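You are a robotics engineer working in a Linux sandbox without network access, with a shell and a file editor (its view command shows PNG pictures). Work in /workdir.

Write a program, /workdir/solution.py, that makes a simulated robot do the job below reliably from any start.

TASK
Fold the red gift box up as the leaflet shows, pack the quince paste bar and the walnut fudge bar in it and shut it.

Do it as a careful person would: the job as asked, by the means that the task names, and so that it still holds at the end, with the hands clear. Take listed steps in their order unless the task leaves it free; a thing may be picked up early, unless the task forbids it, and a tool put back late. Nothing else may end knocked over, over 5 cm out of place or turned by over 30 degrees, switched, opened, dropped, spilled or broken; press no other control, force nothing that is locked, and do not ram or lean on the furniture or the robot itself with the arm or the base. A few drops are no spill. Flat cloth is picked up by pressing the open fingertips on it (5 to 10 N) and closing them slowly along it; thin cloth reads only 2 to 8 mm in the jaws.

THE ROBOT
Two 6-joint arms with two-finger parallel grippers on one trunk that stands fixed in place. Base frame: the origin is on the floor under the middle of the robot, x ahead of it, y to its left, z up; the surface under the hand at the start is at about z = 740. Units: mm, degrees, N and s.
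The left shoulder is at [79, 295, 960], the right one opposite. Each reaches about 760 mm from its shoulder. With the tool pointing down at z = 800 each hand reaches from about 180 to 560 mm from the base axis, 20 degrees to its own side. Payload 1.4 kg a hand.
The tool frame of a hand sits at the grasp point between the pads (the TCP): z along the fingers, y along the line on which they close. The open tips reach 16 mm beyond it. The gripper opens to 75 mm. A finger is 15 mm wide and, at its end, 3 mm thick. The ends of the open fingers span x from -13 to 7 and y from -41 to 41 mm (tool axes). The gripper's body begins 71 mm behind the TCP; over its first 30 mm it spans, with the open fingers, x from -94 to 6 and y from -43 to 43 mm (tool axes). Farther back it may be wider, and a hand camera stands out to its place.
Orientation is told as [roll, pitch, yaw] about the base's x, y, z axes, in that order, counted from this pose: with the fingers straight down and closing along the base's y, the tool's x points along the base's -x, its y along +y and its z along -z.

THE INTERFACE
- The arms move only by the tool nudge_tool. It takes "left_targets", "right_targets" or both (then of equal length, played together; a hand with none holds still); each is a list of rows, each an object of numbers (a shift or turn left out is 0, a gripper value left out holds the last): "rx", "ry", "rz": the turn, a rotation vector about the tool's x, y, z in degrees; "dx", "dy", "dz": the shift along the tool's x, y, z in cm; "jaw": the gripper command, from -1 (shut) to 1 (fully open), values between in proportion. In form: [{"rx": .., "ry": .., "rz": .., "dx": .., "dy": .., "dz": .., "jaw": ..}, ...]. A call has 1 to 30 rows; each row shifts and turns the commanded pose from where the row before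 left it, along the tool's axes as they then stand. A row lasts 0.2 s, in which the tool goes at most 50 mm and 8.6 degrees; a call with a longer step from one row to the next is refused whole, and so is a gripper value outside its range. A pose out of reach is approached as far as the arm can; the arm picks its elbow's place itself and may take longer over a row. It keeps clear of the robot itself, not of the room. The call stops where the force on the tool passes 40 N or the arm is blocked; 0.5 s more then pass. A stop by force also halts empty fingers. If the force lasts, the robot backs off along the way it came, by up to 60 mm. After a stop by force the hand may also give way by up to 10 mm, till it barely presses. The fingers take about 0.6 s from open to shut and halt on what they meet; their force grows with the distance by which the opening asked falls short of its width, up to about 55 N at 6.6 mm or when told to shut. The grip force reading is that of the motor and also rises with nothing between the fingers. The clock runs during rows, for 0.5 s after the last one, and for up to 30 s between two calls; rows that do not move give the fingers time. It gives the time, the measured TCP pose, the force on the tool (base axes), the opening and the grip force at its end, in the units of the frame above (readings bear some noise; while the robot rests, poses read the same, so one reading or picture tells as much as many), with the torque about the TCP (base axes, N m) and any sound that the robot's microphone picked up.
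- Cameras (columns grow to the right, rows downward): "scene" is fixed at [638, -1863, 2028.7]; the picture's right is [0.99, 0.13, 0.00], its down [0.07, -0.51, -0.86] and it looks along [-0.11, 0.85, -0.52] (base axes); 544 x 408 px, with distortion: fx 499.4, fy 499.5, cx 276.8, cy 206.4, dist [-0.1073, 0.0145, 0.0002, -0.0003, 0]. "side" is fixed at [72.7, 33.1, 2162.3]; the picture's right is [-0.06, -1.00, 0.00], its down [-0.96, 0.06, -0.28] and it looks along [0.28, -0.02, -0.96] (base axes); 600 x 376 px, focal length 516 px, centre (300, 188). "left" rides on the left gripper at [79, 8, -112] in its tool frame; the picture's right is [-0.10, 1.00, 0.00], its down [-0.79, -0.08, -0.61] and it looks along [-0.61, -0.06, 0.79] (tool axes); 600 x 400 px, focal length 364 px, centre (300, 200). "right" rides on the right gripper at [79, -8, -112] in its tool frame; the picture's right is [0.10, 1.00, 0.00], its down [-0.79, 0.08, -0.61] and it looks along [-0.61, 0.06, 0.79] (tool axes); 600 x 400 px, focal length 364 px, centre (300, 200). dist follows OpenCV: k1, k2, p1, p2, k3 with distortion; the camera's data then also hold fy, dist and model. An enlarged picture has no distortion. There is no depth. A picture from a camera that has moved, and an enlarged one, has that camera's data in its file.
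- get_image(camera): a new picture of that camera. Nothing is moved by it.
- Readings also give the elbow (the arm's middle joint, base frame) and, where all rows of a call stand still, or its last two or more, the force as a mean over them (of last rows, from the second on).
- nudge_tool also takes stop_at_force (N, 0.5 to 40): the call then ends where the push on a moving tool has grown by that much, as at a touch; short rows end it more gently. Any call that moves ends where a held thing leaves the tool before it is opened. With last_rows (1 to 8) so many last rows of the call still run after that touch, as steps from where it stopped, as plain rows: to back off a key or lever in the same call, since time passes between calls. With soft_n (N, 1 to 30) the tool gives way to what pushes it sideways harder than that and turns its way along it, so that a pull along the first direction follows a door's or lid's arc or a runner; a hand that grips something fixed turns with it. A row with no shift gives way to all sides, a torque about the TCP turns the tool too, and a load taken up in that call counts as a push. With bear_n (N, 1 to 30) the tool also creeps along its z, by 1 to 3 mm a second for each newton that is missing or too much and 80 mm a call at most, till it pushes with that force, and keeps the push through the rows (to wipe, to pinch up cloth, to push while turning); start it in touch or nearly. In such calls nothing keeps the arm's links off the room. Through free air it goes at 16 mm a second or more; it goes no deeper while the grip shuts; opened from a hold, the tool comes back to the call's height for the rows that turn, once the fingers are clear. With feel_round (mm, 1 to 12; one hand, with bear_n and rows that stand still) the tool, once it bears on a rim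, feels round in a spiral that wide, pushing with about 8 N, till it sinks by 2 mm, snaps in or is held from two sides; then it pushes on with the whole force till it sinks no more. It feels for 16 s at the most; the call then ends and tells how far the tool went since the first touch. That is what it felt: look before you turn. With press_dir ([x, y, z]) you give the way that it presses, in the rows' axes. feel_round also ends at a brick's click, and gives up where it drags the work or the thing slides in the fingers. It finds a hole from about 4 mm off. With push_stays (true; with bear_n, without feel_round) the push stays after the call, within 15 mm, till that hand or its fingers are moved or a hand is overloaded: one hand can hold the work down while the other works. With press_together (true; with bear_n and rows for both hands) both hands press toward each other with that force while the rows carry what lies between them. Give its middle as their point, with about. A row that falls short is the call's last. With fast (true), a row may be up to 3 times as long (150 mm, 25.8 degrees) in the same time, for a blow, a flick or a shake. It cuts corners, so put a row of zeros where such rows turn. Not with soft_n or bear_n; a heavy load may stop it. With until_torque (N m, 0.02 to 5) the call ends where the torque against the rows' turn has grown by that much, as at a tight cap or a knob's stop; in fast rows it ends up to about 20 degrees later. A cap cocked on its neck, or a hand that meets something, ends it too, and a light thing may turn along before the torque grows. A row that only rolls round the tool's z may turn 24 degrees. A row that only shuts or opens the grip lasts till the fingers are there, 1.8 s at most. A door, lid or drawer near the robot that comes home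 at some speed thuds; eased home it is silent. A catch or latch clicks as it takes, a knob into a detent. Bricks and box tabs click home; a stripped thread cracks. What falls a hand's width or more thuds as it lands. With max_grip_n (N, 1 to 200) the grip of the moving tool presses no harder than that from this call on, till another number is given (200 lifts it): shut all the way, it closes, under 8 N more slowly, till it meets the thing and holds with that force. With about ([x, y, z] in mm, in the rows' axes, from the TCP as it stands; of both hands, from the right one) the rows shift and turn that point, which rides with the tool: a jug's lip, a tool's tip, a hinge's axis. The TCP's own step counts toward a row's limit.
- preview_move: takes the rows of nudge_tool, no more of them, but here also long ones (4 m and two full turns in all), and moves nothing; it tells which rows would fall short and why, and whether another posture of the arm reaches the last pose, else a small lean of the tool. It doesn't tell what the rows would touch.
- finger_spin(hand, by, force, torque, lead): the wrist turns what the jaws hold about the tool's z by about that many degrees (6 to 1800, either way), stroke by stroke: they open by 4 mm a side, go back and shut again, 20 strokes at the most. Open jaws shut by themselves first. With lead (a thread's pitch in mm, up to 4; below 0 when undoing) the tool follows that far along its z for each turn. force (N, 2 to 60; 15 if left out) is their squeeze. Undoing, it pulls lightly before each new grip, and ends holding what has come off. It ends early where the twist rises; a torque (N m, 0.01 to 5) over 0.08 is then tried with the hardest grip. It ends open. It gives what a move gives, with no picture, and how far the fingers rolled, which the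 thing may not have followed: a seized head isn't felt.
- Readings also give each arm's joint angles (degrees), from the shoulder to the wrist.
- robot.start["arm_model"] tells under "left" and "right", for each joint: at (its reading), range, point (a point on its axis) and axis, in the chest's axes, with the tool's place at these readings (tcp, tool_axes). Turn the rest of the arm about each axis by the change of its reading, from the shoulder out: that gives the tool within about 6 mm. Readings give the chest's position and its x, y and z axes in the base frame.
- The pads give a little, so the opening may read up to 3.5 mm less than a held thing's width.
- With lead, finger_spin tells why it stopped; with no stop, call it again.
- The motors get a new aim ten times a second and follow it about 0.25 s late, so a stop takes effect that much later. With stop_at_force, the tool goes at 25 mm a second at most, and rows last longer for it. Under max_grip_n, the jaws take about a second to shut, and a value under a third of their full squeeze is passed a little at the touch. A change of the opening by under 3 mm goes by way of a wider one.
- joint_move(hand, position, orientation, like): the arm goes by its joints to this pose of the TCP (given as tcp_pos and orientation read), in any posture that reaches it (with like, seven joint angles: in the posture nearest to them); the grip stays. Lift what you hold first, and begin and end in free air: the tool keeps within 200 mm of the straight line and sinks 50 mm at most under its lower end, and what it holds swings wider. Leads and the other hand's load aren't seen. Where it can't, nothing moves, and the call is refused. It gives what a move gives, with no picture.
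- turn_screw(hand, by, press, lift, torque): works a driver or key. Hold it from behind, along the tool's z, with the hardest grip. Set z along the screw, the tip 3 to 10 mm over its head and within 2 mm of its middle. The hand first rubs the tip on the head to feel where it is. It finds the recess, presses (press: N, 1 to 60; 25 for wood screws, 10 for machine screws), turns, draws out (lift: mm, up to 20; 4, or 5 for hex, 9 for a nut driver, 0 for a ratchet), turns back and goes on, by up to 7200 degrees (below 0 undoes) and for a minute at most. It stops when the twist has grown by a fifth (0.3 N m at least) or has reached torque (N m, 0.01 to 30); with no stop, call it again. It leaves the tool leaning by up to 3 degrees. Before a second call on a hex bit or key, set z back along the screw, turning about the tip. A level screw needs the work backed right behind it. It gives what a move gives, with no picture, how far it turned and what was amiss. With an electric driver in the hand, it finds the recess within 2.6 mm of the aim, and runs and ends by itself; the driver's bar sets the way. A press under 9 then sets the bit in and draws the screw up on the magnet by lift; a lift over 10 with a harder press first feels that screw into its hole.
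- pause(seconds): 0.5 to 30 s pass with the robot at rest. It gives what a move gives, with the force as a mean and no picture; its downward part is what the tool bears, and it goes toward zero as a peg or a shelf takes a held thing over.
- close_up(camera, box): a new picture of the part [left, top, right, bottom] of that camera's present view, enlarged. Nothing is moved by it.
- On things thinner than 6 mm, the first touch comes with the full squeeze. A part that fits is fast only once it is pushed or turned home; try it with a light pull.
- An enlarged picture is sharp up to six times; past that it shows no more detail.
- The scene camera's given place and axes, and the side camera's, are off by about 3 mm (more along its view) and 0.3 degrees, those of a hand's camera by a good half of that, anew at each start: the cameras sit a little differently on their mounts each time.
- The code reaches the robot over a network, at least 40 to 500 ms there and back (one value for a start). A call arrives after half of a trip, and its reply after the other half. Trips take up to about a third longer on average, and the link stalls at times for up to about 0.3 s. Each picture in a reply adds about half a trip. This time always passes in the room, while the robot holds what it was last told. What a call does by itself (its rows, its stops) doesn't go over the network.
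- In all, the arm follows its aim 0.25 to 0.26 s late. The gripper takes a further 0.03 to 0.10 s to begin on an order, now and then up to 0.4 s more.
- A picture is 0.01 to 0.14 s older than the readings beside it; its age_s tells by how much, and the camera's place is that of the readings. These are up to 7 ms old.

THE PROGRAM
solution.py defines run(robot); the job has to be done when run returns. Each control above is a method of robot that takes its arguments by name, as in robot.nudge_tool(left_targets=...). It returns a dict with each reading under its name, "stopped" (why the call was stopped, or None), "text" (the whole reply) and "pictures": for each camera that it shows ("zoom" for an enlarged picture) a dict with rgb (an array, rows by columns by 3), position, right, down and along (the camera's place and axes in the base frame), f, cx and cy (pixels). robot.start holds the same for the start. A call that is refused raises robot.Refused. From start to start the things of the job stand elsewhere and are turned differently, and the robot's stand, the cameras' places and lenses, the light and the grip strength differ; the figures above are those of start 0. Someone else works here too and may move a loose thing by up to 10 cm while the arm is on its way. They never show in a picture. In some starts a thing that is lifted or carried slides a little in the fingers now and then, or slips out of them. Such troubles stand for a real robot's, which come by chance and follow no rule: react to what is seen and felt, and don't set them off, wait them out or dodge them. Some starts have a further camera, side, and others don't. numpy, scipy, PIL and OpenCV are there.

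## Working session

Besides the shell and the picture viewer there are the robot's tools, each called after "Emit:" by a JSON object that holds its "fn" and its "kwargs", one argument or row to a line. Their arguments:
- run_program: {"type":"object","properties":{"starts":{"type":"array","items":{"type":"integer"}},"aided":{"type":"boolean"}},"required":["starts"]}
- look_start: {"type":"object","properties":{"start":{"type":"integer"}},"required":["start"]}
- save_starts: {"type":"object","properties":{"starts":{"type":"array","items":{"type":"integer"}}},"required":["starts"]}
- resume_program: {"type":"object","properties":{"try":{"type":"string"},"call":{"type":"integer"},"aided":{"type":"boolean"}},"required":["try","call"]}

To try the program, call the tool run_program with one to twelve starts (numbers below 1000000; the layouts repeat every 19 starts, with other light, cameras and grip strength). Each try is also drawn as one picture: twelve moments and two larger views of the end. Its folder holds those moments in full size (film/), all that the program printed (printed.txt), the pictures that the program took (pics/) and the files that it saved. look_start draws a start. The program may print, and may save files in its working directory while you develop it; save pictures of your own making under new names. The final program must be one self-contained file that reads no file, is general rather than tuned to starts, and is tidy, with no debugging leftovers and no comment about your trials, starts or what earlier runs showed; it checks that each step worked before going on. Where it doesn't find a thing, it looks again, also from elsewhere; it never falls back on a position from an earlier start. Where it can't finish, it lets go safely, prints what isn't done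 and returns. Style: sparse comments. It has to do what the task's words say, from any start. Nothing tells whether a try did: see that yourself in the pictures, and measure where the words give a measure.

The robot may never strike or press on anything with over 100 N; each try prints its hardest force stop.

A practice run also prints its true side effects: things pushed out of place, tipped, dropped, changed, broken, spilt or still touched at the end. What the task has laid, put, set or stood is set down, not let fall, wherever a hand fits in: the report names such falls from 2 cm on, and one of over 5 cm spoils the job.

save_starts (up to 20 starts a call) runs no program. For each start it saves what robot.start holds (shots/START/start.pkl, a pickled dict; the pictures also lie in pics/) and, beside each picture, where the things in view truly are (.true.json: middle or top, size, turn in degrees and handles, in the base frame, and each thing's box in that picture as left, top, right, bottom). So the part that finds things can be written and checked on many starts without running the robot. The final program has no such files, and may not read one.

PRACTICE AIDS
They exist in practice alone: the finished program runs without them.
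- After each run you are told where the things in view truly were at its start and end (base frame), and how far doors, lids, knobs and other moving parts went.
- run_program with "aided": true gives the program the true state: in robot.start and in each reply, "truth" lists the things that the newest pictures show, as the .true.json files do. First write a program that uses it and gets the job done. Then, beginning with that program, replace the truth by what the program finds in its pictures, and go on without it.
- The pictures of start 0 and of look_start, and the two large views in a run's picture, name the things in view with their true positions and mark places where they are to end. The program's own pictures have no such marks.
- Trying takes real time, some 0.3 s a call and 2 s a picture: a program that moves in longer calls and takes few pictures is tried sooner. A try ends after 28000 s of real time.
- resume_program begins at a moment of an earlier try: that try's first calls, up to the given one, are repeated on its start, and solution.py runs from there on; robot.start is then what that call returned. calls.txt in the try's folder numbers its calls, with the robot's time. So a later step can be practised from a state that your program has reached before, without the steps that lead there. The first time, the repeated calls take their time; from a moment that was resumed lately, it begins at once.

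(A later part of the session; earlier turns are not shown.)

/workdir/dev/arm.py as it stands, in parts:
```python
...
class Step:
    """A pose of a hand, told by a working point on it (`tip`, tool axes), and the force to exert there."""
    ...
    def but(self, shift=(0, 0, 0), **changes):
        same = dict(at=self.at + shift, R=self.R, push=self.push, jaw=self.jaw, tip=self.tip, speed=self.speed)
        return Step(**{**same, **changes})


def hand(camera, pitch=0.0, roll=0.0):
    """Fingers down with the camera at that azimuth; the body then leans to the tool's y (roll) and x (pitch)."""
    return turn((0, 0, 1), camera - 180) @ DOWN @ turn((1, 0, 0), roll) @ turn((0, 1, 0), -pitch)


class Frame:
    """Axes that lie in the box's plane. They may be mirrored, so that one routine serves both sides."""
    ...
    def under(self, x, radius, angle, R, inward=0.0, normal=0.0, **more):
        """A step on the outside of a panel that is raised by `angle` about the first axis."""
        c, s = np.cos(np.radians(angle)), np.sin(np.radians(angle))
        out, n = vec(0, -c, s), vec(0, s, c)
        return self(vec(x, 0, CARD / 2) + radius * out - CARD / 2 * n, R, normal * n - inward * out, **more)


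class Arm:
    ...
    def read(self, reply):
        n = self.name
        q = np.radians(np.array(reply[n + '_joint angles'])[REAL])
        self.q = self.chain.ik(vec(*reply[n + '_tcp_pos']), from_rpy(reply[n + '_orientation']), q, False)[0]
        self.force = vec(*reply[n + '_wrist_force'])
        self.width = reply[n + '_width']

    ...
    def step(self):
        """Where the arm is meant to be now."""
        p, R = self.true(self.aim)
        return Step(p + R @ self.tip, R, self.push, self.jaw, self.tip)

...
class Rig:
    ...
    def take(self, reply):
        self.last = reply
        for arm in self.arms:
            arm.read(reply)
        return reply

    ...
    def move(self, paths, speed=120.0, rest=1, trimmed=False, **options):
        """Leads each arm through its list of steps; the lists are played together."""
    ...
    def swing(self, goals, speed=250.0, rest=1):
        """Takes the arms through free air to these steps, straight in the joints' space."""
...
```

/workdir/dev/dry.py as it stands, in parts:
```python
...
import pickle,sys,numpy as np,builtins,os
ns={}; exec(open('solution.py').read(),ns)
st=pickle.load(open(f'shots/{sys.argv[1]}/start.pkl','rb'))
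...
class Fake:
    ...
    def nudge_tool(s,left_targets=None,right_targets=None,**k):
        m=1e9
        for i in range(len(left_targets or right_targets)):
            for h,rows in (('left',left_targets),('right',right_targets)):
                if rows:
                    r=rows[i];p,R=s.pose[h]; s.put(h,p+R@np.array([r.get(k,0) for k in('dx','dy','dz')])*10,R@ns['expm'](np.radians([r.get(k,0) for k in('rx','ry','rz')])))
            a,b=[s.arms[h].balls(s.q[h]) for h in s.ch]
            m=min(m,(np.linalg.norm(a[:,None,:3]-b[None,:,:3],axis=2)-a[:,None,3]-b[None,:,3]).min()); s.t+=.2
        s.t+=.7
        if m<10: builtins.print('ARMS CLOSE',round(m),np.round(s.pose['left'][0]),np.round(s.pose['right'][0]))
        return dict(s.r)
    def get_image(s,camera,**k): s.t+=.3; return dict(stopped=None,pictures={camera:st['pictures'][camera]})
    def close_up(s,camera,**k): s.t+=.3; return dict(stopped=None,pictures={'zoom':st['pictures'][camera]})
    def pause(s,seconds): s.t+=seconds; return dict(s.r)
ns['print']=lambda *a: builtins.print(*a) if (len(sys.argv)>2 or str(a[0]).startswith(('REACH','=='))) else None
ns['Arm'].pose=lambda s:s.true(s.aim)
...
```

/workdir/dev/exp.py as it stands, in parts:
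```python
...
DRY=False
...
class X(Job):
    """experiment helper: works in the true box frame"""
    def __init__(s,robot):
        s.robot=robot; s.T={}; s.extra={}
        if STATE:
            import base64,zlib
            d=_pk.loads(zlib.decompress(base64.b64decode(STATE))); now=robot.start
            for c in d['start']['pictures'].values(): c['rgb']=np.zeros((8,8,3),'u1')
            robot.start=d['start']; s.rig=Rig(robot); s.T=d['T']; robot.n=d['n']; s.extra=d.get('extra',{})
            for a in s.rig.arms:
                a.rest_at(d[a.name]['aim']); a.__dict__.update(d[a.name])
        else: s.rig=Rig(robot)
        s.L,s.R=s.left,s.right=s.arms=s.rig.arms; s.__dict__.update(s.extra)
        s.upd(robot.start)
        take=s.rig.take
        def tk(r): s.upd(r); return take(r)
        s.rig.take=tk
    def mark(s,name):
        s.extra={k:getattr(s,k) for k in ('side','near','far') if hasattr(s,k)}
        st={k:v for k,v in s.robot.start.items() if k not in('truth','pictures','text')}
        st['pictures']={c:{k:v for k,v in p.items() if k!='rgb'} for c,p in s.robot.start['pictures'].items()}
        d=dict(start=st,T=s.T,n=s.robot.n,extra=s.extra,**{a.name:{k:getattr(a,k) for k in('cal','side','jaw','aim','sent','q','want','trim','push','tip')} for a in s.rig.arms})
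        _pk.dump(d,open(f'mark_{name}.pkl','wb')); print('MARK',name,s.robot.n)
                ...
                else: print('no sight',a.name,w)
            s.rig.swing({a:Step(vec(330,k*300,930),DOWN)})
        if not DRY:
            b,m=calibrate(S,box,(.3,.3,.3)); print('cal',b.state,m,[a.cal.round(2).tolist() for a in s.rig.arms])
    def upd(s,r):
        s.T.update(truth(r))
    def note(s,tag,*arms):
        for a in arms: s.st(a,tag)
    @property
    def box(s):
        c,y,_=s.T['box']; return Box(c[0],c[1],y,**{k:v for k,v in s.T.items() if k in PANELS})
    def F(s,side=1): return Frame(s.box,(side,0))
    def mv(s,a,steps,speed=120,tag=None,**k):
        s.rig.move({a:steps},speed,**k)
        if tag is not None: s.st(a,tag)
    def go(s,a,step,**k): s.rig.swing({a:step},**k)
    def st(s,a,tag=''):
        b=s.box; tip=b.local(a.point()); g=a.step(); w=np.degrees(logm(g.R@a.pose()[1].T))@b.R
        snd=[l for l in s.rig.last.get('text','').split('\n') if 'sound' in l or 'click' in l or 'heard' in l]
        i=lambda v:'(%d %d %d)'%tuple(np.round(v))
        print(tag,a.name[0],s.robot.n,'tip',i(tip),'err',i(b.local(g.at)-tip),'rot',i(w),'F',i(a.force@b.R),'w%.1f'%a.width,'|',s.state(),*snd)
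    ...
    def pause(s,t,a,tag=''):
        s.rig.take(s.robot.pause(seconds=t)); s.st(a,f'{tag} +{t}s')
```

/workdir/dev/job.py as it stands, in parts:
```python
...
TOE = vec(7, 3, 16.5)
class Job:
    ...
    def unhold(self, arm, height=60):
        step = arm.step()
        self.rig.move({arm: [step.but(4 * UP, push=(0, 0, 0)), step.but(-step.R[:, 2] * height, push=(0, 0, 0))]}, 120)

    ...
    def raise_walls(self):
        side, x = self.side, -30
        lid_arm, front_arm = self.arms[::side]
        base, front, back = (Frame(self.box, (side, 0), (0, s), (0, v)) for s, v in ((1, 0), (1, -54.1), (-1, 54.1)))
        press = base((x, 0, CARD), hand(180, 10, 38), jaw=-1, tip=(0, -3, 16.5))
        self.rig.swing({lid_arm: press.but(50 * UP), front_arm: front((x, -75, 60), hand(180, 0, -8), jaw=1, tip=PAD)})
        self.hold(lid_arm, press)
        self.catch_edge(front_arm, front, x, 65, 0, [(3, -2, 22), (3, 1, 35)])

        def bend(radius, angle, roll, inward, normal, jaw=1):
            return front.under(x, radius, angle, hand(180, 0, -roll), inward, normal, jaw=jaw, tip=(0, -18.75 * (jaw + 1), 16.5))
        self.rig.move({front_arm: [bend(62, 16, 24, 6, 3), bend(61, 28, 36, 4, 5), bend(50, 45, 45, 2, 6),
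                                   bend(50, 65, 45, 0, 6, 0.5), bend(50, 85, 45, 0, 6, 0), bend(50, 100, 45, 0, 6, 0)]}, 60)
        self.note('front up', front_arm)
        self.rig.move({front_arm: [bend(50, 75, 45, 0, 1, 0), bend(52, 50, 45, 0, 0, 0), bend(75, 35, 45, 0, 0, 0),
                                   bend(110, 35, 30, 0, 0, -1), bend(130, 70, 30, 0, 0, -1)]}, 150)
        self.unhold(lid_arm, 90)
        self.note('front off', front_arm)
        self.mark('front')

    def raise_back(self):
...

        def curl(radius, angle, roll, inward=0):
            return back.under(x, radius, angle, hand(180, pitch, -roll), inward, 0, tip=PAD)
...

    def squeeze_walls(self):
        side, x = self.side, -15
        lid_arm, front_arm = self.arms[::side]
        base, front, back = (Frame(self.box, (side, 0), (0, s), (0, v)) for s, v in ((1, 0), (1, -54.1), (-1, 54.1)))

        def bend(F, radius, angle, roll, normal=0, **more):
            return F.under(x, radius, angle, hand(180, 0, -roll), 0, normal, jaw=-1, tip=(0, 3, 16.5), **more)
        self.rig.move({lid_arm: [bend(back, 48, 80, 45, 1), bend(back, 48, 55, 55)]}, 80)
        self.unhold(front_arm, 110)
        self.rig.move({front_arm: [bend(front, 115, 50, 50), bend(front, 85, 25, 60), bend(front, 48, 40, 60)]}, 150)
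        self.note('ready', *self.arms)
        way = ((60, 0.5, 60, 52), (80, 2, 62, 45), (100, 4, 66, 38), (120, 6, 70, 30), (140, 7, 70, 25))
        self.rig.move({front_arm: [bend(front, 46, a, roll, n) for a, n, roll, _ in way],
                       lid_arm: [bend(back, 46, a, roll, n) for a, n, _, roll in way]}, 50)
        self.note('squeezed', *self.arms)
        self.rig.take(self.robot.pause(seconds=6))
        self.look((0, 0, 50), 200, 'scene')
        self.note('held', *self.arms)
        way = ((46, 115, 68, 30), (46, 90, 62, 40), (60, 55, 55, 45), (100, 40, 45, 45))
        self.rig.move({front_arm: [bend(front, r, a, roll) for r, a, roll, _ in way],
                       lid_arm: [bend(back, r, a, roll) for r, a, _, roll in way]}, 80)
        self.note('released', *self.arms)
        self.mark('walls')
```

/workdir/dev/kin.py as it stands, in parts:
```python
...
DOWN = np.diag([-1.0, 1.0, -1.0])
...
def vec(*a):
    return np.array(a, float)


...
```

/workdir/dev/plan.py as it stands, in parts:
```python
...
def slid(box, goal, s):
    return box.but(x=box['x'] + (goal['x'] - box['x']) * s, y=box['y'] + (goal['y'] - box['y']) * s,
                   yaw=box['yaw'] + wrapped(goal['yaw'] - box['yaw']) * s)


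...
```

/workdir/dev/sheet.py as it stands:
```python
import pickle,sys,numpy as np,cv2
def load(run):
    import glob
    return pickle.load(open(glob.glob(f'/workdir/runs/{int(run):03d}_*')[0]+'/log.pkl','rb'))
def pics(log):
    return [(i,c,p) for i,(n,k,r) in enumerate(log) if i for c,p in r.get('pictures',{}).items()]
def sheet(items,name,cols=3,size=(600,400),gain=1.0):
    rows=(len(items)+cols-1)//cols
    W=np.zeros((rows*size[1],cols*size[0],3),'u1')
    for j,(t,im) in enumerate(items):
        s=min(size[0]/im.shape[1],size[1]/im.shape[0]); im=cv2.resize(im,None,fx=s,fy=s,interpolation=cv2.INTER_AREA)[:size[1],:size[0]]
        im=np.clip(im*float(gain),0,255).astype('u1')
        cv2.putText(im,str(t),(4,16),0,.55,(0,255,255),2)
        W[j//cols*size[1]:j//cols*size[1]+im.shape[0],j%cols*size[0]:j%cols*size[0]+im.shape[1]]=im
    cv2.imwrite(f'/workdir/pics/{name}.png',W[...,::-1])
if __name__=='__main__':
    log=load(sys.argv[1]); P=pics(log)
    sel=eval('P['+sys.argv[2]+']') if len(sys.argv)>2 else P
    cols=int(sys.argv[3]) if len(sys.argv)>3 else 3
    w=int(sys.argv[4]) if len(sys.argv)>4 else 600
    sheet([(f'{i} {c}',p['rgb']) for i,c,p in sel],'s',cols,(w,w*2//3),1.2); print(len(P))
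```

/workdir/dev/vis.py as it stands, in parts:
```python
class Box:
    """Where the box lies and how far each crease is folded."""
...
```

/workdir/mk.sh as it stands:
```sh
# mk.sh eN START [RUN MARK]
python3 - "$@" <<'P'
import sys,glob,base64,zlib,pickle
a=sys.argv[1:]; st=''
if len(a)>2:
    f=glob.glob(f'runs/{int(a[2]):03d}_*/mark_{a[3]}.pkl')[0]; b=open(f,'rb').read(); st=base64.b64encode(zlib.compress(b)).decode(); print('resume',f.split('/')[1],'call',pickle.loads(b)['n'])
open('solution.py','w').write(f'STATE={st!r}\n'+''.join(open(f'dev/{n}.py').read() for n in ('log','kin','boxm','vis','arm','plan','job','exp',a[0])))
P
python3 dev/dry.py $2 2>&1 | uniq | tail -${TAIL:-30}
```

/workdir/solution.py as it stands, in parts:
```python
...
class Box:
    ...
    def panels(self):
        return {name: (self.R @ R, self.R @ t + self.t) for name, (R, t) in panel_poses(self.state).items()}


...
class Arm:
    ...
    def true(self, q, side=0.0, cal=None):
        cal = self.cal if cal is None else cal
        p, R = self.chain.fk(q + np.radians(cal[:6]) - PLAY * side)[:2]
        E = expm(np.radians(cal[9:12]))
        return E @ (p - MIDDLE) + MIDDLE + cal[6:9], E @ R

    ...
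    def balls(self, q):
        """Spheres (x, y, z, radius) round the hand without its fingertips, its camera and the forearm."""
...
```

Emit:
{"fn": "resume_program", "kwargs": {
  "try": "035_start17",
  "call": 47,
  "aided": true
}}

```text
start 17: the program ran to its end; ended at 160 s after 20 calls; force stops 0; side effects: none; picture: runs/038_start17/film.png
truly, at the start (base frame, mm): red gift box middle [458.0, -45.0, 741.0], turned -49.0 degrees; quince paste bar middle [435.0, 341.0, 749.0], turned -130.0 degrees; red gift box inside top [461.0, -43.0, 743.0], turned -49.0 degrees; walnut fudge bar middle [392.0, -300.0, 749.0], turned -36.0 degrees; red gift box left inner wall middle [333.0, 101.0, 741.0], turned to 0.0 degrees (shut 90.0, open 0.0); red gift box left wall top middle [356.0, 74.0, 741.0], turned to 0.0 degrees (shut 90.0, open 0.0); red gift box left front ear middle [322.0, -18.0, 741.0], turned to -0.0 degrees (shut 90.0, open 0.0); red gift box left outer wall middle [379.0, 47.0, 741.0], turned to -0.0 degrees (shut 90.0, open 0.0); red gift box left back ear middle [452.0, 93.0, 741.0], turned to 0.0 degrees (shut 90.0, open 0.0); red gift box front wall middle [392.0, -101.0, 741.0], turned to 0.0 degrees (shut 90.0, open 0.0); red gift box left lid wing middle [522.0, 143.0, 741.0], turned to 0.0 degrees (shut 90.0, open 0.0); red gift box back wall middle [524.0, 11.0, 741.0], turned to -0.0 degrees (shut 90.0, open 0.0); red gift box right front ear middle [464.0, -183.0, 741.0], turned to -0.0 degrees (shut 90.0, open 0.0); red gift box lid middle [588.0, 66.0, 741.0], turned to -0.0 degrees (shut 90.0, open 0.0); red gift box right outer wall middle [536.0, -137.0, 741.0], turned to -0.0 degrees (shut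 90.0, open 0.0)
truly, at the end (base frame, mm): red gift box middle [436.0, -31.0, 741.0], turned -20.0 degrees; quince paste bar middle [435.0, 341.0, 749.0], turned -130.0 degrees; red gift box inside top [437.0, -27.0, 743.0], turned -20.0 degrees; walnut fudge bar middle [392.0, -300.0, 749.0], turned -36.0 degrees; red gift box lid middle [460.0, 33.0, 858.0], turned to 8.8 degrees (shut 90.0, open 0.0); red gift box front wall middle [414.0, -90.0, 772.0], turned to 73.7 degrees (shut 90.0, open 0.0); red gift box back wall middle [457.0, 26.0, 774.0], turned to 79.2 degrees (shut 90.0, open 0.0); red gift box left lid wing middle [365.0, 68.0, 858.0], turned to 0.8 degrees (shut 90.0, open 0.0); red gift box left front ear middle [312.0, -51.0, 771.0], turned to 0.0 degrees (shut 90.0, open 0.0); red gift box left back ear middle [355.0, 64.0, 772.0], turned to -1.1 degrees (shut 90.0, open 0.0); red gift box right lid wing middle [554.0, -2.0, 858.0], turned to 0.6 degrees (shut 90.0, open 0.0); red gift box tuck flap middle [461.0, 36.0, 939.0], turned to -0.6 degrees (shut 90.0, open 0.0); red gift box right front ear middle [516.0, -128.0, 771.0], turned to 0.0 degrees (shut 90.0, open 0.0); red gift box right back ear middle [559.0, -12.0, 772.0], turned to -1.1 degrees (shut 90.0, open 0.0); red gift box left outer wall middle [323.0, 12.0, 742.0], turned to 0.0 degrees (shut 90.0, open 0.0); red gift box right outer wall middle [549.0, -73.0, 742.0], turned to 0.0 degrees (shut 90.0, open 0.0)
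truly, parts that move: red gift box left inner wall turns from 90 (shut) to 0 (open) degrees: 0 at the start, 0 to 0 on the way, -0 at the end; red gift box left wall top turns from 90 (shut) to 0 (open) degrees: 0 at the start, 0 to 0 on the way, -0 at the end; red gift box left front ear turns from 90 (shut) to 0 (open) degrees: -0 at the start, -0 to -0 on the way, 0 at the end; red gift box left outer wall turns from 90 (shut) to 0 (open) degrees: -0 at the start, -0 to -0 on the way, 0 at the end; red gift box left back ear turns from 90 (shut) to 0 (open) degrees: 0 at the start, -4 to 0 on the way, -1.1 at the end; red gift box front wall turns from 90 (shut) to 0 (open) degrees: 0 at the start, 0 to 127.6 on the way, 73.7 at the end; red gift box left lid wing turns from 90 (shut) to 0 (open) degrees: 0 at the start, 0 to 1.4 on the way, 0.8 at the end; red gift box back wall turns from 90 (shut) to 0 (open) degrees: -0 at the start, -0 to 137.5 on the way, 79.2 at the end
) err (-1 -4 4) rot (-1 0 0) F (-5 0 0) w75.0 | front=50 wingL=1.3 back=12 lid=12 tuck=4 wingR=0.8 box 442,-33,741 -19 0
curl l 56 tip (-30 235 111) err (0 -10 9) rot (-1 0 -1) F (4 6 0) w75.0 | front=50 wingL=1.3 back=20 lid=14 tuck=5 wingR=0.8 box 442,-33,741 -19 0
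curl l 57 tip (-30 203 147) err (-1 -10 6) rot (-2 0 -1) F (6 4 1) w74.7 | front=50 wingL=1.3 back=33 lid=15 tuck=4 wingR=0.8 box 443,-33,741 -19 0
curl l 57 tip (-30 203 147) err (-1 -10 6) rot (-2 0 -1) F (6 4 1) w74.7 | front=50 wingL=1.3 back=33 lid=15 tuck=4 wingR=0.8 box 443,-33,741 -19 0
curl off l 58 tip (-34 306 67) err (3 0 0) rot (0 -1 0) F (0 -2 -2) w74.6 | front=50 wingL=1.3 back=11 lid=1.9 tuck=1.4 wingR=0.8 box 443,-33,741 -19 0
under l 59 tip (-29 195 128) err (-2 -6 7) rot (-1 0 -1) F (4 5 -1) w0.2 | front=50 wingL=1.2 back=33 lid=12 tuck=3 wingR=0.8 box 443,-33,741 -19 0
back up l 60 tip (-30 32 65) err (-1 15 -14) rot (3 1 2) F (3 2 1) w0.2 | front=50 wingL=0.8 back=108 lid=1.8 tuck=-0.6 wingR=0.6 box 443,-33,741 -19 0
MARK back 60
ready l 63 tip (-18 87 40) err (3 -3 0) rot (0 -1 0) F (-4 -2 1) w0.2 | front=50 wingL=0.8 back=51 lid=7 tuck=-0.6 wingR=0.6 box 441,-34,742 -20 0
ready r 63 tip (-9 -87 32) err (-3 -3 -1) rot (-1 1 0) F (-1 -1 3) w0.0 | front=50 wingL=0.8 back=51 lid=7 tuck=-0.6 wingR=0.6 box 441,-34,742 -20 0
squeezed l 64 tip (-20 26 24) err (5 -23 8) rot (-4 -2 -1) F (-5 8 4) w0.2 | bearL=-1.4 front=122 wingL=0.8 back=136 lid=9 tuck=-0.6 wingR=0.6 bearR=-1.4 box 448,-18,741 -20 0
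squeezed r 64 tip (-13 -44 19) err (-1 9 13) rot (2 -1 2) F (-2 -10 5) w0.0 | bearL=-1.4 front=122 wingL=0.8 back=136 lid=9 tuck=-0.6 wingR=0.6 bearR=-1.4 box 448,-18,741 -20 0
   look bearL=-4 front=128 wingL=0.8 back=138 lid=9 tuck=-0.6 wingR=0.6 bearR=-4 box 448,-18,741 -20 0
held l 66 tip (-20 26 23) err (5 -22 9) rot (-4 -2 -1) F (-3 7 3) w0.2 | bearL=-4 front=128 wingL=0.8 back=138 lid=9 tuck=-0.6 wingR=0.6 bearR=-4 box 448,-18,741 -20 0
held r 66 tip (-13 -43 18) err (-1 7 14) rot (2 -1 2) F (-1 -9 6) w0.0 | bearL=-4 front=128 wingL=0.8 back=138 lid=9 tuck=-0.6 wingR=0.6 bearR=-4 box 448,-18,741 -20 0
released l 67 tip (-12 135 67) err (2 -3 -3) rot (0 0 0) F (-10 -3 0) w0.2 | bearL=-1.1 front=74 wingL=0.8 back=79 lid=9 tuck=-0.6 wingR=0.6 bearR=-1.1 box 436,-31,741 -20 0
released r 67 tip (-9 -133 64) err (4 2 1) rot (1 -1 0) F (0 0 -2) w0.0 | bearL=-1.1 front=74 wingL=0.8 back=79 lid=9 tuck=-0.6 wingR=0.6 bearR=-1.1 box 436,-31,741 -20 0
MARK walls 67
real time 90.7 calls 67
```

```bash
cd /workdir; head -8 runs/038_start17/printed.txt; python3 dev/sheet.py 38 : 1 900
```

```text
pitch 25
scoop up l 50 tip (-28 274 44) err (-2 0 1) rot (1 0 0) F (-1 6 -2) w74.8 | front=50 back=6 lid=7 tuck=2.4 box 442,-33,741 -19 0
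scoop l 51 tip (-31 292 33) err (1 2 0) rot (0 0 1) F (-4 -2 1) w74.6 | front=50 wingL=1.4 tuck=0.9 box 442,-33,741 -19 0
catch l 52 tip (-24 277 10) err (-6 3 -1) rot (1 1 0) F (1 4 -2) w75.1 | front=50 wingL=1.4 back=1.3 lid=1.5 tuck=0.9 wingR=0.8 box 442,-33,741 -19 0
curl l 53 tip (-25 276 25) err (-5 3 -2) rot (0 1 1) F (-2 2 1) w75.1 | front=50 wingL=1.4 back=4 lid=4 tuck=0.9 wingR=0.8 box 442,-33,741 -19 0
curl l 54 tip (-29 265 50) err (-1 7 0) rot (1 0 1) F (-4 -2 1) w75.0 | front=50 wingL=1.3 back=8 lid=8 tuck=2.5 wingR=0.8 box 442,-33,741 -19 0
curl l 55 tip (-29 255 75) err (-1 -4 4) rot (-1 0 0) F (-5 0 0) w75.0 | front=50 wingL=1.3 back=12 lid=12 tuck=4 wingR=0.8 box 442,-33,741 -19 0
curl l 56 tip (-30 235 111) err (0 -10 9) rot (-1 0 -1) F (4 6 0) w75.0 | front=50 wingL=1.3 back=20 lid=14 tuck=5 wingR=0.8 box 442,-33,741 -19 0
1
```

View /workdir/pics/s.png

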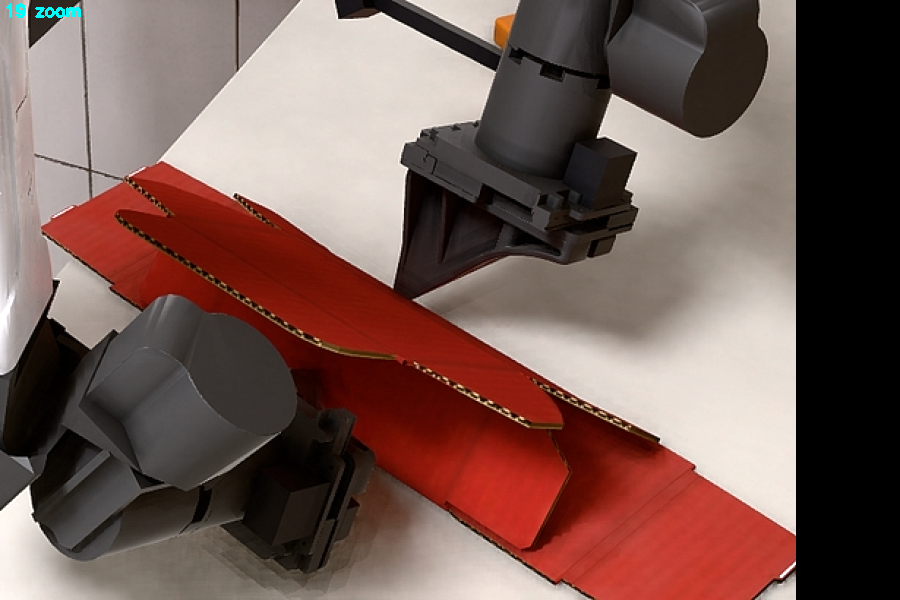

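```bash
cd /workdir; python3 - <<'E'
s=open('dev/job.py').read()
a=s.index('    def squeeze_walls')
s=s[:a]+'''    def squeeze_walls(self):
        side, x = self.side, -10
        lid_arm, front_arm = self.arms[::side]
        base, front, back = (Frame(self.box, (side, 0), (0, s), (0, v)) for s, v in ((1, 0), (1, -54.1), (-1, 54.1)))

        def bend(F, radius, angle, roll, normal=0, **more):
            return F.under(x, radius, angle, hand(180, 5, -roll), 0, normal, jaw=-1, tip=TOE, **more)
        self.rig.move({lid_arm: [bend(back, 50, 80, 50, 1), bend(back, 50, 55, 62), bend(back, 52, 38, 65)]}, 80)
        self.note('back off', lid_arm)
        self.unhold(front_arm, 110)
        self.rig.move({front_arm: [bend(front, 115, 50, 50), bend(front, 85, 25, 60), bend(front, 52, 38, 60)]}, 150)
        self.note('ready', *self.arms)
        for way in (((55, 0.5, 60, 62), (80, 3.5, 62, 50), (100, 6, 66, 40)), ((120, 7, 70, 30),), ((138, 7.5, 70, 25),)):
            self.rig.move({front_arm: [bend(front, 53, a, roll, n) for a, n, roll, _ in way],
                           lid_arm: [bend(back, 53, a, roll, n) for a, n, _, roll in way]}, 50)
            self.note('squeezed', *self.arms)
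        self.rig.take(self.robot.pause(seconds=6))
        self.note('held', *self.arms)
        way = ((53, 115, 68, 30, 3), (53, 90, 62, 40, 1), (60, 55, 55, 45, 0), (100, 40, 45, 45, 0))
        self.rig.move({front_arm: [bend(front, r, a, roll, n) for r, a, roll, _, n in way],
                       lid_arm: [bend(back, r, a, roll, n) for r, a, _, roll, n in way]}, 80)
        self.note('released', *self.arms)
        self.mark('walls')

    def turn_box(self, goal):
        side = self.side
        lid_arm, front_arm = self.arms[::side]

        def grip(box, height=48, jaw=None, **more):
            return Frame(box, (side, 0))((-45, -61, height), hand(180, 15, 0), jaw=jaw, **more)
        self.rig.move({arm: [arm.step().but(vec(-60, s * 90, 130))] for arm, s in zip(self.arms, (1, -1))}, 200)
        self.rig.swing({front_arm: Step(vec(330, -side * 330, 950), DOWN), lid_arm: Step(vec(290, side * 150, 1010), DOWN, jaw=0.5)})
        self.rig.move({lid_arm: [grip(self.box, 200).but((-70, 0, 0)), grip(self.box, 110), grip(self.box, speed=80)]}, 200)
        self.note('around', lid_arm)
        self.rig.move({lid_arm: [grip(self.box, jaw=-1)]}, rest=3)
        self.note('gripped', lid_arm)
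        box = self.box
        self.rig.move({lid_arm: [grip(slid(box, goal, s), 50) for s in np.linspace(0, 1, 7)] + [grip(goal)]}, 100)
        self.note('turned', lid_arm)
        self.rig.move({lid_arm: [grip(goal, jaw=0.3), grip(goal, 130)]}, 150)
        self.note('let go', lid_arm)
        self.mark('A')
'''
open('dev/job.py','w').write(s)
E
cat > dev/e16.py <<'E'
def go(robot):
    x=X(robot); x.squeeze_walls(); x.turn_box(Box(410,0,-90))
E
sh mk.sh e16 17 38 back
```

```text
resume 038_start17 call 60
Traceback (most recent call last):
  File "/workdir/dev/dry.py", line 39, in <module>
    ns["DRY"]=True; f=Fake(); os.chdir('/tmp'); ns['run'](f); print('sim time',f.t)
                                                ~~~~~~~~~^^^
  File "<string>", line 845, in run
  File "<string>", line 914, in go
  File "<string>", line 819, in turn_box
  File "<string>", line 562, in swing
  File "<string>", line 458, in check
Failed: the left hand cannot reach [ 290.  150. 1010.] miss 0 q [28. 11. 82. 88. 89. 25.] low 356
```

```bash
cd /workdir; python3 - <<'E'
s=open('dev/exp.py').read()
s=s.replace("""    @property
    def box(s):
""","""    def expect(s,**k): s.box=s.box.but(**k)
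    def see(s,*a,**k):
        if not DRY: s.box=s.real
    @property
    def real(s):
""")
s=s.replace("        s.upd(robot.start)\n","        s.upd(robot.start); s.box=s.real; globals()['JOB']=s\n")
s=s.replace("b=s.box; tip=","b=s.real; tip=")
open('dev/exp.py','w').write(s)
s=open('dev/dry.py').read()
s=s.replace("        m=1e9\n","        m=1e9; worst={}\n")
s=s.replace("            a,b=[s.arms","""            for h,rows in (('left',left_targets),('right',right_targets)):
                if rows and 'JOB' in ns:
                    p,R=s.arms[h].true(s.q[h]); P,Lb=ns['cloud'](ns['Step'](p,R,tip=(0,0,0)),rows[i]['jaw'])
                    B=s.arms[h].balls(s.q[h])[-7:]; P=np.vstack([P[::2]]+[b[:3]+b[3]*ns['SPH'][::2] for b in B]); Lb=np.r_[Lb[::2],['arm']*(7*60)]
                    keep=(Lb!='tip')&(P[:,2]<1000); P,Lb=P[keep],Lb[keep]
                    if len(P) and not np.any(ns['JOB'].arms[h=='right'].push):
                      for name,(Rp,t) in ns['JOB'].box.panels().items():
                        near=abs((P-t)@Rp[:,2])<8
                        if near.any():
                            d=ns['panel_dist'](P[near],name,Rp,t)[0]; j=d.argmin()
                            if d[j]<4: worst.setdefault((h[0],name,str(Lb[near][j])),i)
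            a,b=[s.arms""")
s=s.replace("        s.t+=.7\n","        s.t+=.7\n        if worst and os.environ.get('HIT'): builtins.print('call',ns['JOB'].robot.n,'touch',' '.join('/'.join(k)+'@%d'%i for k,i in worst.items()))\n")
s=s.replace("ns={}; exec(open('solution.py').read(),ns)","ns={}; exec(open('solution.py').read(),ns); exec(open('dev/geo.py').read(),ns)")
open('dev/dry.py','w').write(s)
s=open('dev/job.py').read()
s=s.replace("        self.note('released', *self.arms)\n","        self.expect(front=80, back=80)\n        self.note('released', *self.arms)\n")
a=s.index('    def turn_box')
s=s[:a]+'''    def park(self, *arms):
        self.rig.swing({arm: Step(vec(330, arm.chain.points[0][1], 1000), hand(180, 35)) for arm in arms})

    def turn_box(self, goal):
        side = self.side
        lid_arm, front_arm = self.arms[::side]

        def grip(box, height=48, pitch=15, jaw=None, **more):
            return Frame(box, (side, 0))((-45, -63, height), hand(180, pitch, 0), jaw=jaw, **more)
        self.park(*self.arms)
        self.see()
        self.rig.swing({lid_arm: grip(self.box, 270, 40, 0.5)})
        self.rig.move({lid_arm: [grip(self.box, 110), grip(self.box, speed=80)]}, 200)
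        self.note('around', lid_arm)
        self.rig.move({lid_arm: [grip(self.box, jaw=-1)]}, rest=3)
        self.note('gripped', lid_arm)
        box = self.box
        self.box = slid(box, goal, 1)
        self.rig.move({lid_arm: [grip(slid(box, goal, s), 50) for s in np.linspace(0, 1, 7)] + [grip(goal)]}, 100)
        self.note('turned', lid_arm)
        self.rig.move({lid_arm: [grip(goal, jaw=0.3), grip(goal, 130)]}, 150)
        self.note('let go', lid_arm)
        self.mark('A')
'''
open('dev/job.py','w').write(s)
E
HIT=1 sh mk.sh e16 17 38 back
```

```text
resume 038_start17 call 60
call 62 touch r/base/fing@0 r/front/fing@0 r/fearL/cam@0 r/front/body@2
call 68 touch l/back/fing@0 l/lid/fing@0 r/front/fing@0
call 72 touch l/front/fing@1
call 73 touch l/front/fing@6
sim time 37.10000000000001
```

Emit:
{"fn": "resume_program", "kwargs": {
  "try": "038_start17",
  "call": 60,
  "aided": true
}}

```text
start 17: the program crashed; ended at 165 s after 9 calls; force stops 0; side effects: none; picture: runs/039_start17/film.png
truly, at the start (base frame, mm): red gift box middle [458.0, -45.0, 741.0], turned -49.0 degrees; quince paste bar middle [435.0, 341.0, 749.0], turned -130.0 degrees; red gift box inside top [461.0, -43.0, 743.0], turned -49.0 degrees; walnut fudge bar middle [392.0, -300.0, 749.0], turned -36.0 degrees; red gift box left inner wall middle [333.0, 101.0, 741.0], turned to 0.0 degrees (shut 90.0, open 0.0); red gift box left wall top middle [356.0, 74.0, 741.0], turned to 0.0 degrees (shut 90.0, open 0.0); red gift box left front ear middle [322.0, -18.0, 741.0], turned to -0.0 degrees (shut 90.0, open 0.0); red gift box left outer wall middle [379.0, 47.0, 741.0], turned to -0.0 degrees (shut 90.0, open 0.0); red gift box left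 back ear middle [452.0, 93.0, 741.0], turned to 0.0 degrees (shut 90.0, open 0.0); red gift box front wall middle [392.0, -101.0, 741.0], turned to 0.0 degrees (shut 90.0, open 0.0); red gift box left lid wing middle [522.0, 143.0, 741.0], turned to 0.0 degrees (shut 90.0, open 0.0); red gift box back wall middle [524.0, 11.0, 741.0], turned to -0.0 degrees (shut 90.0, open 0.0); red gift box right front ear middle [464.0, -183.0, 741.0], turned to -0.0 degrees (shut 90.0, open 0.0); red gift box lid middle [588.0, 66.0, 741.0], turned to -0.0 degrees (shut 90.0, open 0.0); red gift box right outer wall middle [536.0, -137.0, 741.0], turned to -0.0 degrees (shut 90.0, open 0.0)
truly, at the end (base frame, mm): red gift box middle [402.0, -130.0, 741.0], turned -18.0 degrees; quince paste bar middle [435.0, 341.0, 749.0], turned -130.0 degrees; red gift box inside top [403.0, -126.0, 743.0], turned -18.0 degrees; walnut fudge bar middle [392.0, -300.0, 749.0], turned -36.0 degrees; red gift box front wall middle [379.0, -202.0, 766.0], turned to 48.5 degrees (shut 90.0, open 0.0); red gift box left front ear middle [276.0, -168.0, 765.0], turned to 0.0 degrees (shut 90.0, open 0.0); red gift box right front ear middle [483.0, -234.0, 765.0], turned to -0.0 degrees (shut 90.0, open 0.0); red gift box left outer wall middle [287.0, -94.0, 742.0], turned to 0.0 degrees (shut 90.0, open 0.0); red gift box tuck flap middle [446.0, 8.0, 886.0], turned to -0.0 degrees (shut 90.0, open 0.0); red gift box left lid wing middle [344.0, 22.0, 807.0], turned to 1.1 degrees (shut 90.0, open 0.0); red gift box left wall top middle [252.0, -83.0, 742.0], turned to -0.1 degrees (shut 90.0, open 0.0); red gift box right outer wall middle [517.0, -167.0, 742.0], turned to 0.0 degrees (shut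 90.0, open 0.0); red gift box left inner wall middle [219.0, -72.0, 741.0], turned to -0.1 degrees (shut 90.0, open 0.0); red gift box lid middle [441.0, -8.0, 807.0], turned to 66.1 degrees (shut 90.0, open 0.0); red gift box right wall top middle [551.0, -177.0, 742.0], turned to 0.1 degrees (shut 90.0, open 0.0); red gift box back wall middle [428.0, -48.0, 748.0], turned to 12.2 degrees (shut 90.0, open 0.0)
truly, parts that move: red gift box left inner wall turns from 90 (shut) to 0 (open) degrees: 0 at the start, -0.1 to 0 on the way, -0.1 at the end; red gift box left wall top turns from 90 (shut) to 0 (open) degrees: 0 at the start, -0.1 to 0 on the way, -0.1 at the end; red gift box left front ear turns from 90 (shut) to 0 (open) degrees: -0 at the start, -0 to -0 on the way, 0 at the end; red gift box left outer wall turns from 90 (shut) to 0 (open) degrees: -0 at the start, -1.2 to -0 on the way, 0 at the end; red gift box left back ear turns from 90 (shut) to 0 (open) degrees: 0 at the start, 0 to 0 on the way, 0 at the end; red gift box front wall turns from 90 (shut) to 0 (open) degrees: 0 at the start, 0 to 54.6 on the way, 48.5 at the end; red gift box left lid wing turns from 90 (shut) to 0 (open) degrees: 0 at the start, 0 to 1.4 on the way, 1.1 at the end; red gift box back wall turns from 90 (shut) to 0 (open) degrees: -0 at the start, -0 to 33.3 on the way, 12.2 at the end
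.1 back=19 lid=106 outerR=-0.7 wingR=0.8 box 429,-94,819 -15 47
squeezed l 65 tip (-15 84 31) err (13 7 17) rot (0 -3 1) F (2 3 -2) w0.1 | outerL=-0.6 front=49 wingL=1.1 back=13 lid=124 wingR=0.8 bearR=0.5 box 416,-90,824 -18 52
squeezed r 65 tip (-8 34 40) err (6 0 8) rot (1 -1 0) F (-2 -5 3) w0.0 | outerL=-0.6 front=49 wingL=1.1 back=13 lid=124 wingR=0.8 bearR=0.5 box 416,-90,824 -18 52
squeezed l 66 tip (-16 84 24) err (15 6 14) rot (-1 -3 0) F (-8 3 1) w0.1 | outerL=-0.7 front=49 wingL=1.1 back=17 lid=125 outerR=-0.6 wingR=0.8 bearR=0.5 box 409,-99,821 -20 52
squeezed r 66 tip (-4 56 20) err (4 2 18) rot (3 0 1) F (-1 -3 3) w0.0 | outerL=-0.7 front=49 wingL=1.1 back=17 lid=125 outerR=-0.6 wingR=0.8 bearR=0.5 box 409,-99,821 -20 52
held l 67 tip (-17 83 24) err (15 6 14) rot (-1 -3 0) F (-8 3 2) w0.1 | outerL=-0.7 front=49 wingL=1.1 back=17 lid=125 outerR=-0.6 wingR=0.8 bearR=0.5 box 410,-99,821 -20 52
held r 67 tip (-5 56 20) err (3 1 18) rot (3 0 1) F (0 -4 2) w0.0 | outerL=-0.7 front=49 wingL=1.1 back=17 lid=125 outerR=-0.6 wingR=0.8 bearR=0.5 box 410,-99,821 -20 52
released l 68 tip (-5 229 67) err (1 -1 -3) rot (0 0 0) F (-8 -4 1) w0.1 | outerL=-1.2 front=49 wingL=1.1 back=15 lid=66 outerR=-1.3 wingR=0.8 bearR=0.5 box 398,-119,787 -21 31
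released r 68 tip (4 -36 62) err (2 1 3) rot (1 -1 0) F (0 0 -2) w0.0 | outerL=-1.2 front=49 wingL=1.1 back=15 lid=66 outerR=-1.3 wingR=0.8 bearR=0.5 box 398,-119,787 -21 31
MARK walls 68
real time 44.4 calls 69
Traceback (most recent call last):
  File "solution.py", line 851, in run
    try: go(robot)
         ~~^^^^^^^
  File "solution.py", line 923, in go
    x=X(robot); x.squeeze_walls(); x.turn_box(Box(410,0,-90))
                                   ~~~~~~~~~~^^^^^^^^^^^^^^^^
  File "solution.py", line 824, in turn_box
    self.rig.swing({lid_arm: grip(self.box, 270, 40, 0.5)})
    ~~~~~~~~~~~~~~^^^^^^^^^^^^^^^^^^^^^^^^^^^^^^^^^^^^^^^^^
  File "solution.py", line 562, in swing
    arm.check(q, miss, goals[arm])
    ~~~~~~~~~^^^^^^^^^^^^^^^^^^^^^
  File "solution.py", line 458, in check
    raise Failed('the %s hand cannot reach %s' % (self.name, goal.at.round()) + dbg(self, q, miss))
<run_path>.Failed: the left hand cannot reach [ 340. -176. 1010.] miss 5 q [ 65.  52.  24.  75. 117.  37.] low 294
```

```bash
cd /workdir; head -5 runs/039_start17/printed.txt; tail -14 runs/038_start17/calls.txt | cut -c1-200; tail -14 runs/039_start17/calls.txt | cut -c1-200
```

```text
back off l 61 tip (-11 97 44) err (1 -2 -12) rot (2 -1 0) F (-5 0 3) w0.1 | front=50 wingL=1.2 back=8 lid=112 tuck=-1.1 wingR=0.8 box 443,-33,741 -19 0
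ready l 63 tip (-11 118 42) err (-2 -2 -10) rot (2 0 0) F (-2 -1 1) w0.1 | front=55 wingL=1.1 back=12 lid=73 tuck=-1.1 wingR=0.8 box 437,-53,743 -20 2
ready r 63 tip (-6 -74 33) err (-4 -1 0) rot (0 1 1) F (-2 -3 3) w0.0 | front=55 wingL=1.1 back=12 lid=73 tuck=-1.1 wingR=0.8 box 437,-53,743 -20 2
squeezed l 64 tip (-19 99 42) err (10 10 12) rot (1 -2 0) F (8 3 -3) w0.1 | outerL=-0.8 front=50 wingL=1.1 back=19 lid=106 outerR=-0.7 wingR=0.8 box 429,-94,819 -15 47
squeezed r 64 tip (-15 22 55) err (0 -4 -2) rot (0 0 0) F (-2 -4 3) w0.0 | outerL=-0.8 front=50 wingL=1.1 back=19 lid=106 outerR=-0.7 wingR=0.8 box 429,-94,819 -15 47
54 126.0 s nudge_tool
55 127.4 s nudge_tool
56 128.9 s nudge_tool
57 130.3 s nudge_tool
58 132.6 s nudge_tool
59 136.9 s nudge_tool
60 140.5 s nudge_tool
61 142.6 s nudge_tool
62 145.2 s nudge_tool
63 147.7 s nudge_tool
64 150.6 s nudge_tool
65 157.2 s pause
66 157.3 s close_up
67 160.3 s nudge_tool
56 128.6 s nudge_tool
57 130.1 s nudge_tool
58 132.3 s nudge_tool
59 136.6 s nudge_tool
60 140.2 s nudge_tool
61 142.6 s nudge_tool
62 145.2 s nudge_tool
63 147.7 s nudge_tool
64 150.0 s nudge_tool
65 151.2 s nudge_tool
66 152.4 s nudge_tool
67 159.0 s pause
68 161.9 s nudge_tool
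69 164.6 s nudge_tool
```

View /workdir/runs/039_start17/film.png

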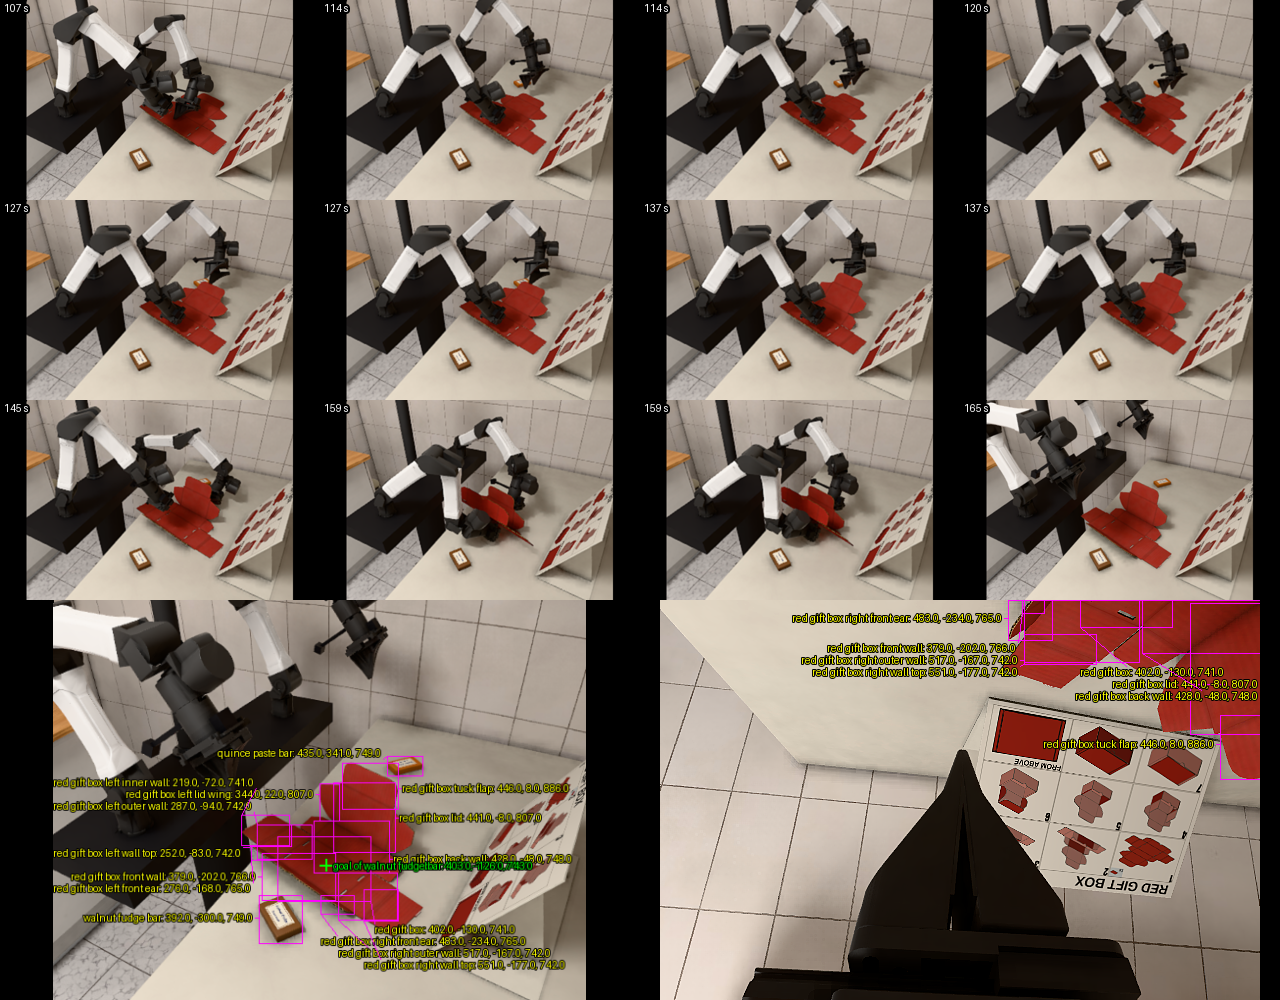

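```bash
cd /workdir; python3 - <<'E'
s=open('dev/job.py').read()
a=s.index("        def curl(radius"); b=s.index("    def squeeze_walls")
s=s[:a]+'''        def curl(radius, angle, roll, inward=0, normal=0, jaw=1):
            return back.under(x, radius, angle, hand(180, pitch, -roll), inward, normal, jaw=jaw, tip=(7, -18.75 * (jaw + 1), 16.5))
        self.rig.move({lid_arm: [curl(226, 6, 28, 5), curl(223, 13, 42, 4), curl(212, 22, 52, 3), curl(210, 35, 52, 0, 1)]}, 80)
        self.note('curl', lid_arm)
        self.rig.move({lid_arm: [curl(212, 50, 48, 0, 1.5), curl(213, 65, 38, 0, 2, 0.6), curl(213, 80, 25, 0, 2, 0.2),
                                 curl(213, 90, 18, 0, 2, 0), curl(213, 100, 12, 0, 2, 0)]}, 120)
        self.note('curl top', lid_arm)
        self.rig.take(self.robot.pause(seconds=4))
        self.note('curl held', lid_arm)
        self.rig.move({lid_arm: [curl(213, 85, 22, jaw=0.3), curl(213, 68, 35, jaw=0.7), curl(213, 52, 45), curl(218, 40, 48),
                                 curl(260, 35, 48)]}, 150)
        self.expect(back=46)
        self.note('curl off', lid_arm)
        self.mark('back')

'''+s[b:]
s=s.replace("""        self.rig.move({lid_arm: [bend(back, 50, 80, 50, 1), bend(back, 50, 55, 62), bend(back, 52, 38, 65)]}, 80)
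""","""        self.rig.move({lid_arm: [bend(back, 200, 15, 55, pitch=20), bend(back, 110, 17, 63, pitch=10), bend(back, 53, 33, 65, speed=90)]}, 160)
""").replace("def bend(F, radius, angle, roll, normal=0, **more):\n            return F.under(x, radius, angle, hand(180, 5, -roll)","def bend(F, radius, angle, roll, normal=0, pitch=5, **more):\n            return F.under(x, radius, angle, hand(180, pitch, -roll)")
s=s.replace("        self.note('front off', front_arm)\n","        self.expect(front=50)\n        self.note('front off', front_arm)\n")
open('dev/job.py','w').write(s)
E
cat > dev/e16.py <<'E'
def go(robot):
    x=X(robot); x.raise_back(); x.squeeze_walls(); x.turn_box(Box(410,0,-90))
E
HIT=1 sh mk.sh e16 17 35 front
```

```text
resume 035_start17 call 47
call 58 touch r/base/fing@0 r/front/fing@0 r/fearL/cam@0 r/front/body@2
call 64 touch r/front/fing@0 l/lid/body@3 l/tuck/arm@3 l/wingR/body@3 l/lid/fing@4 l/tuck/wrist@4 l/wingR/fing@4 l/tuck/body@5 l/wingL/cam@5
call 68 touch l/front/fing@1
call 69 touch l/front/fing@6
sim time 65.30000000000024
```

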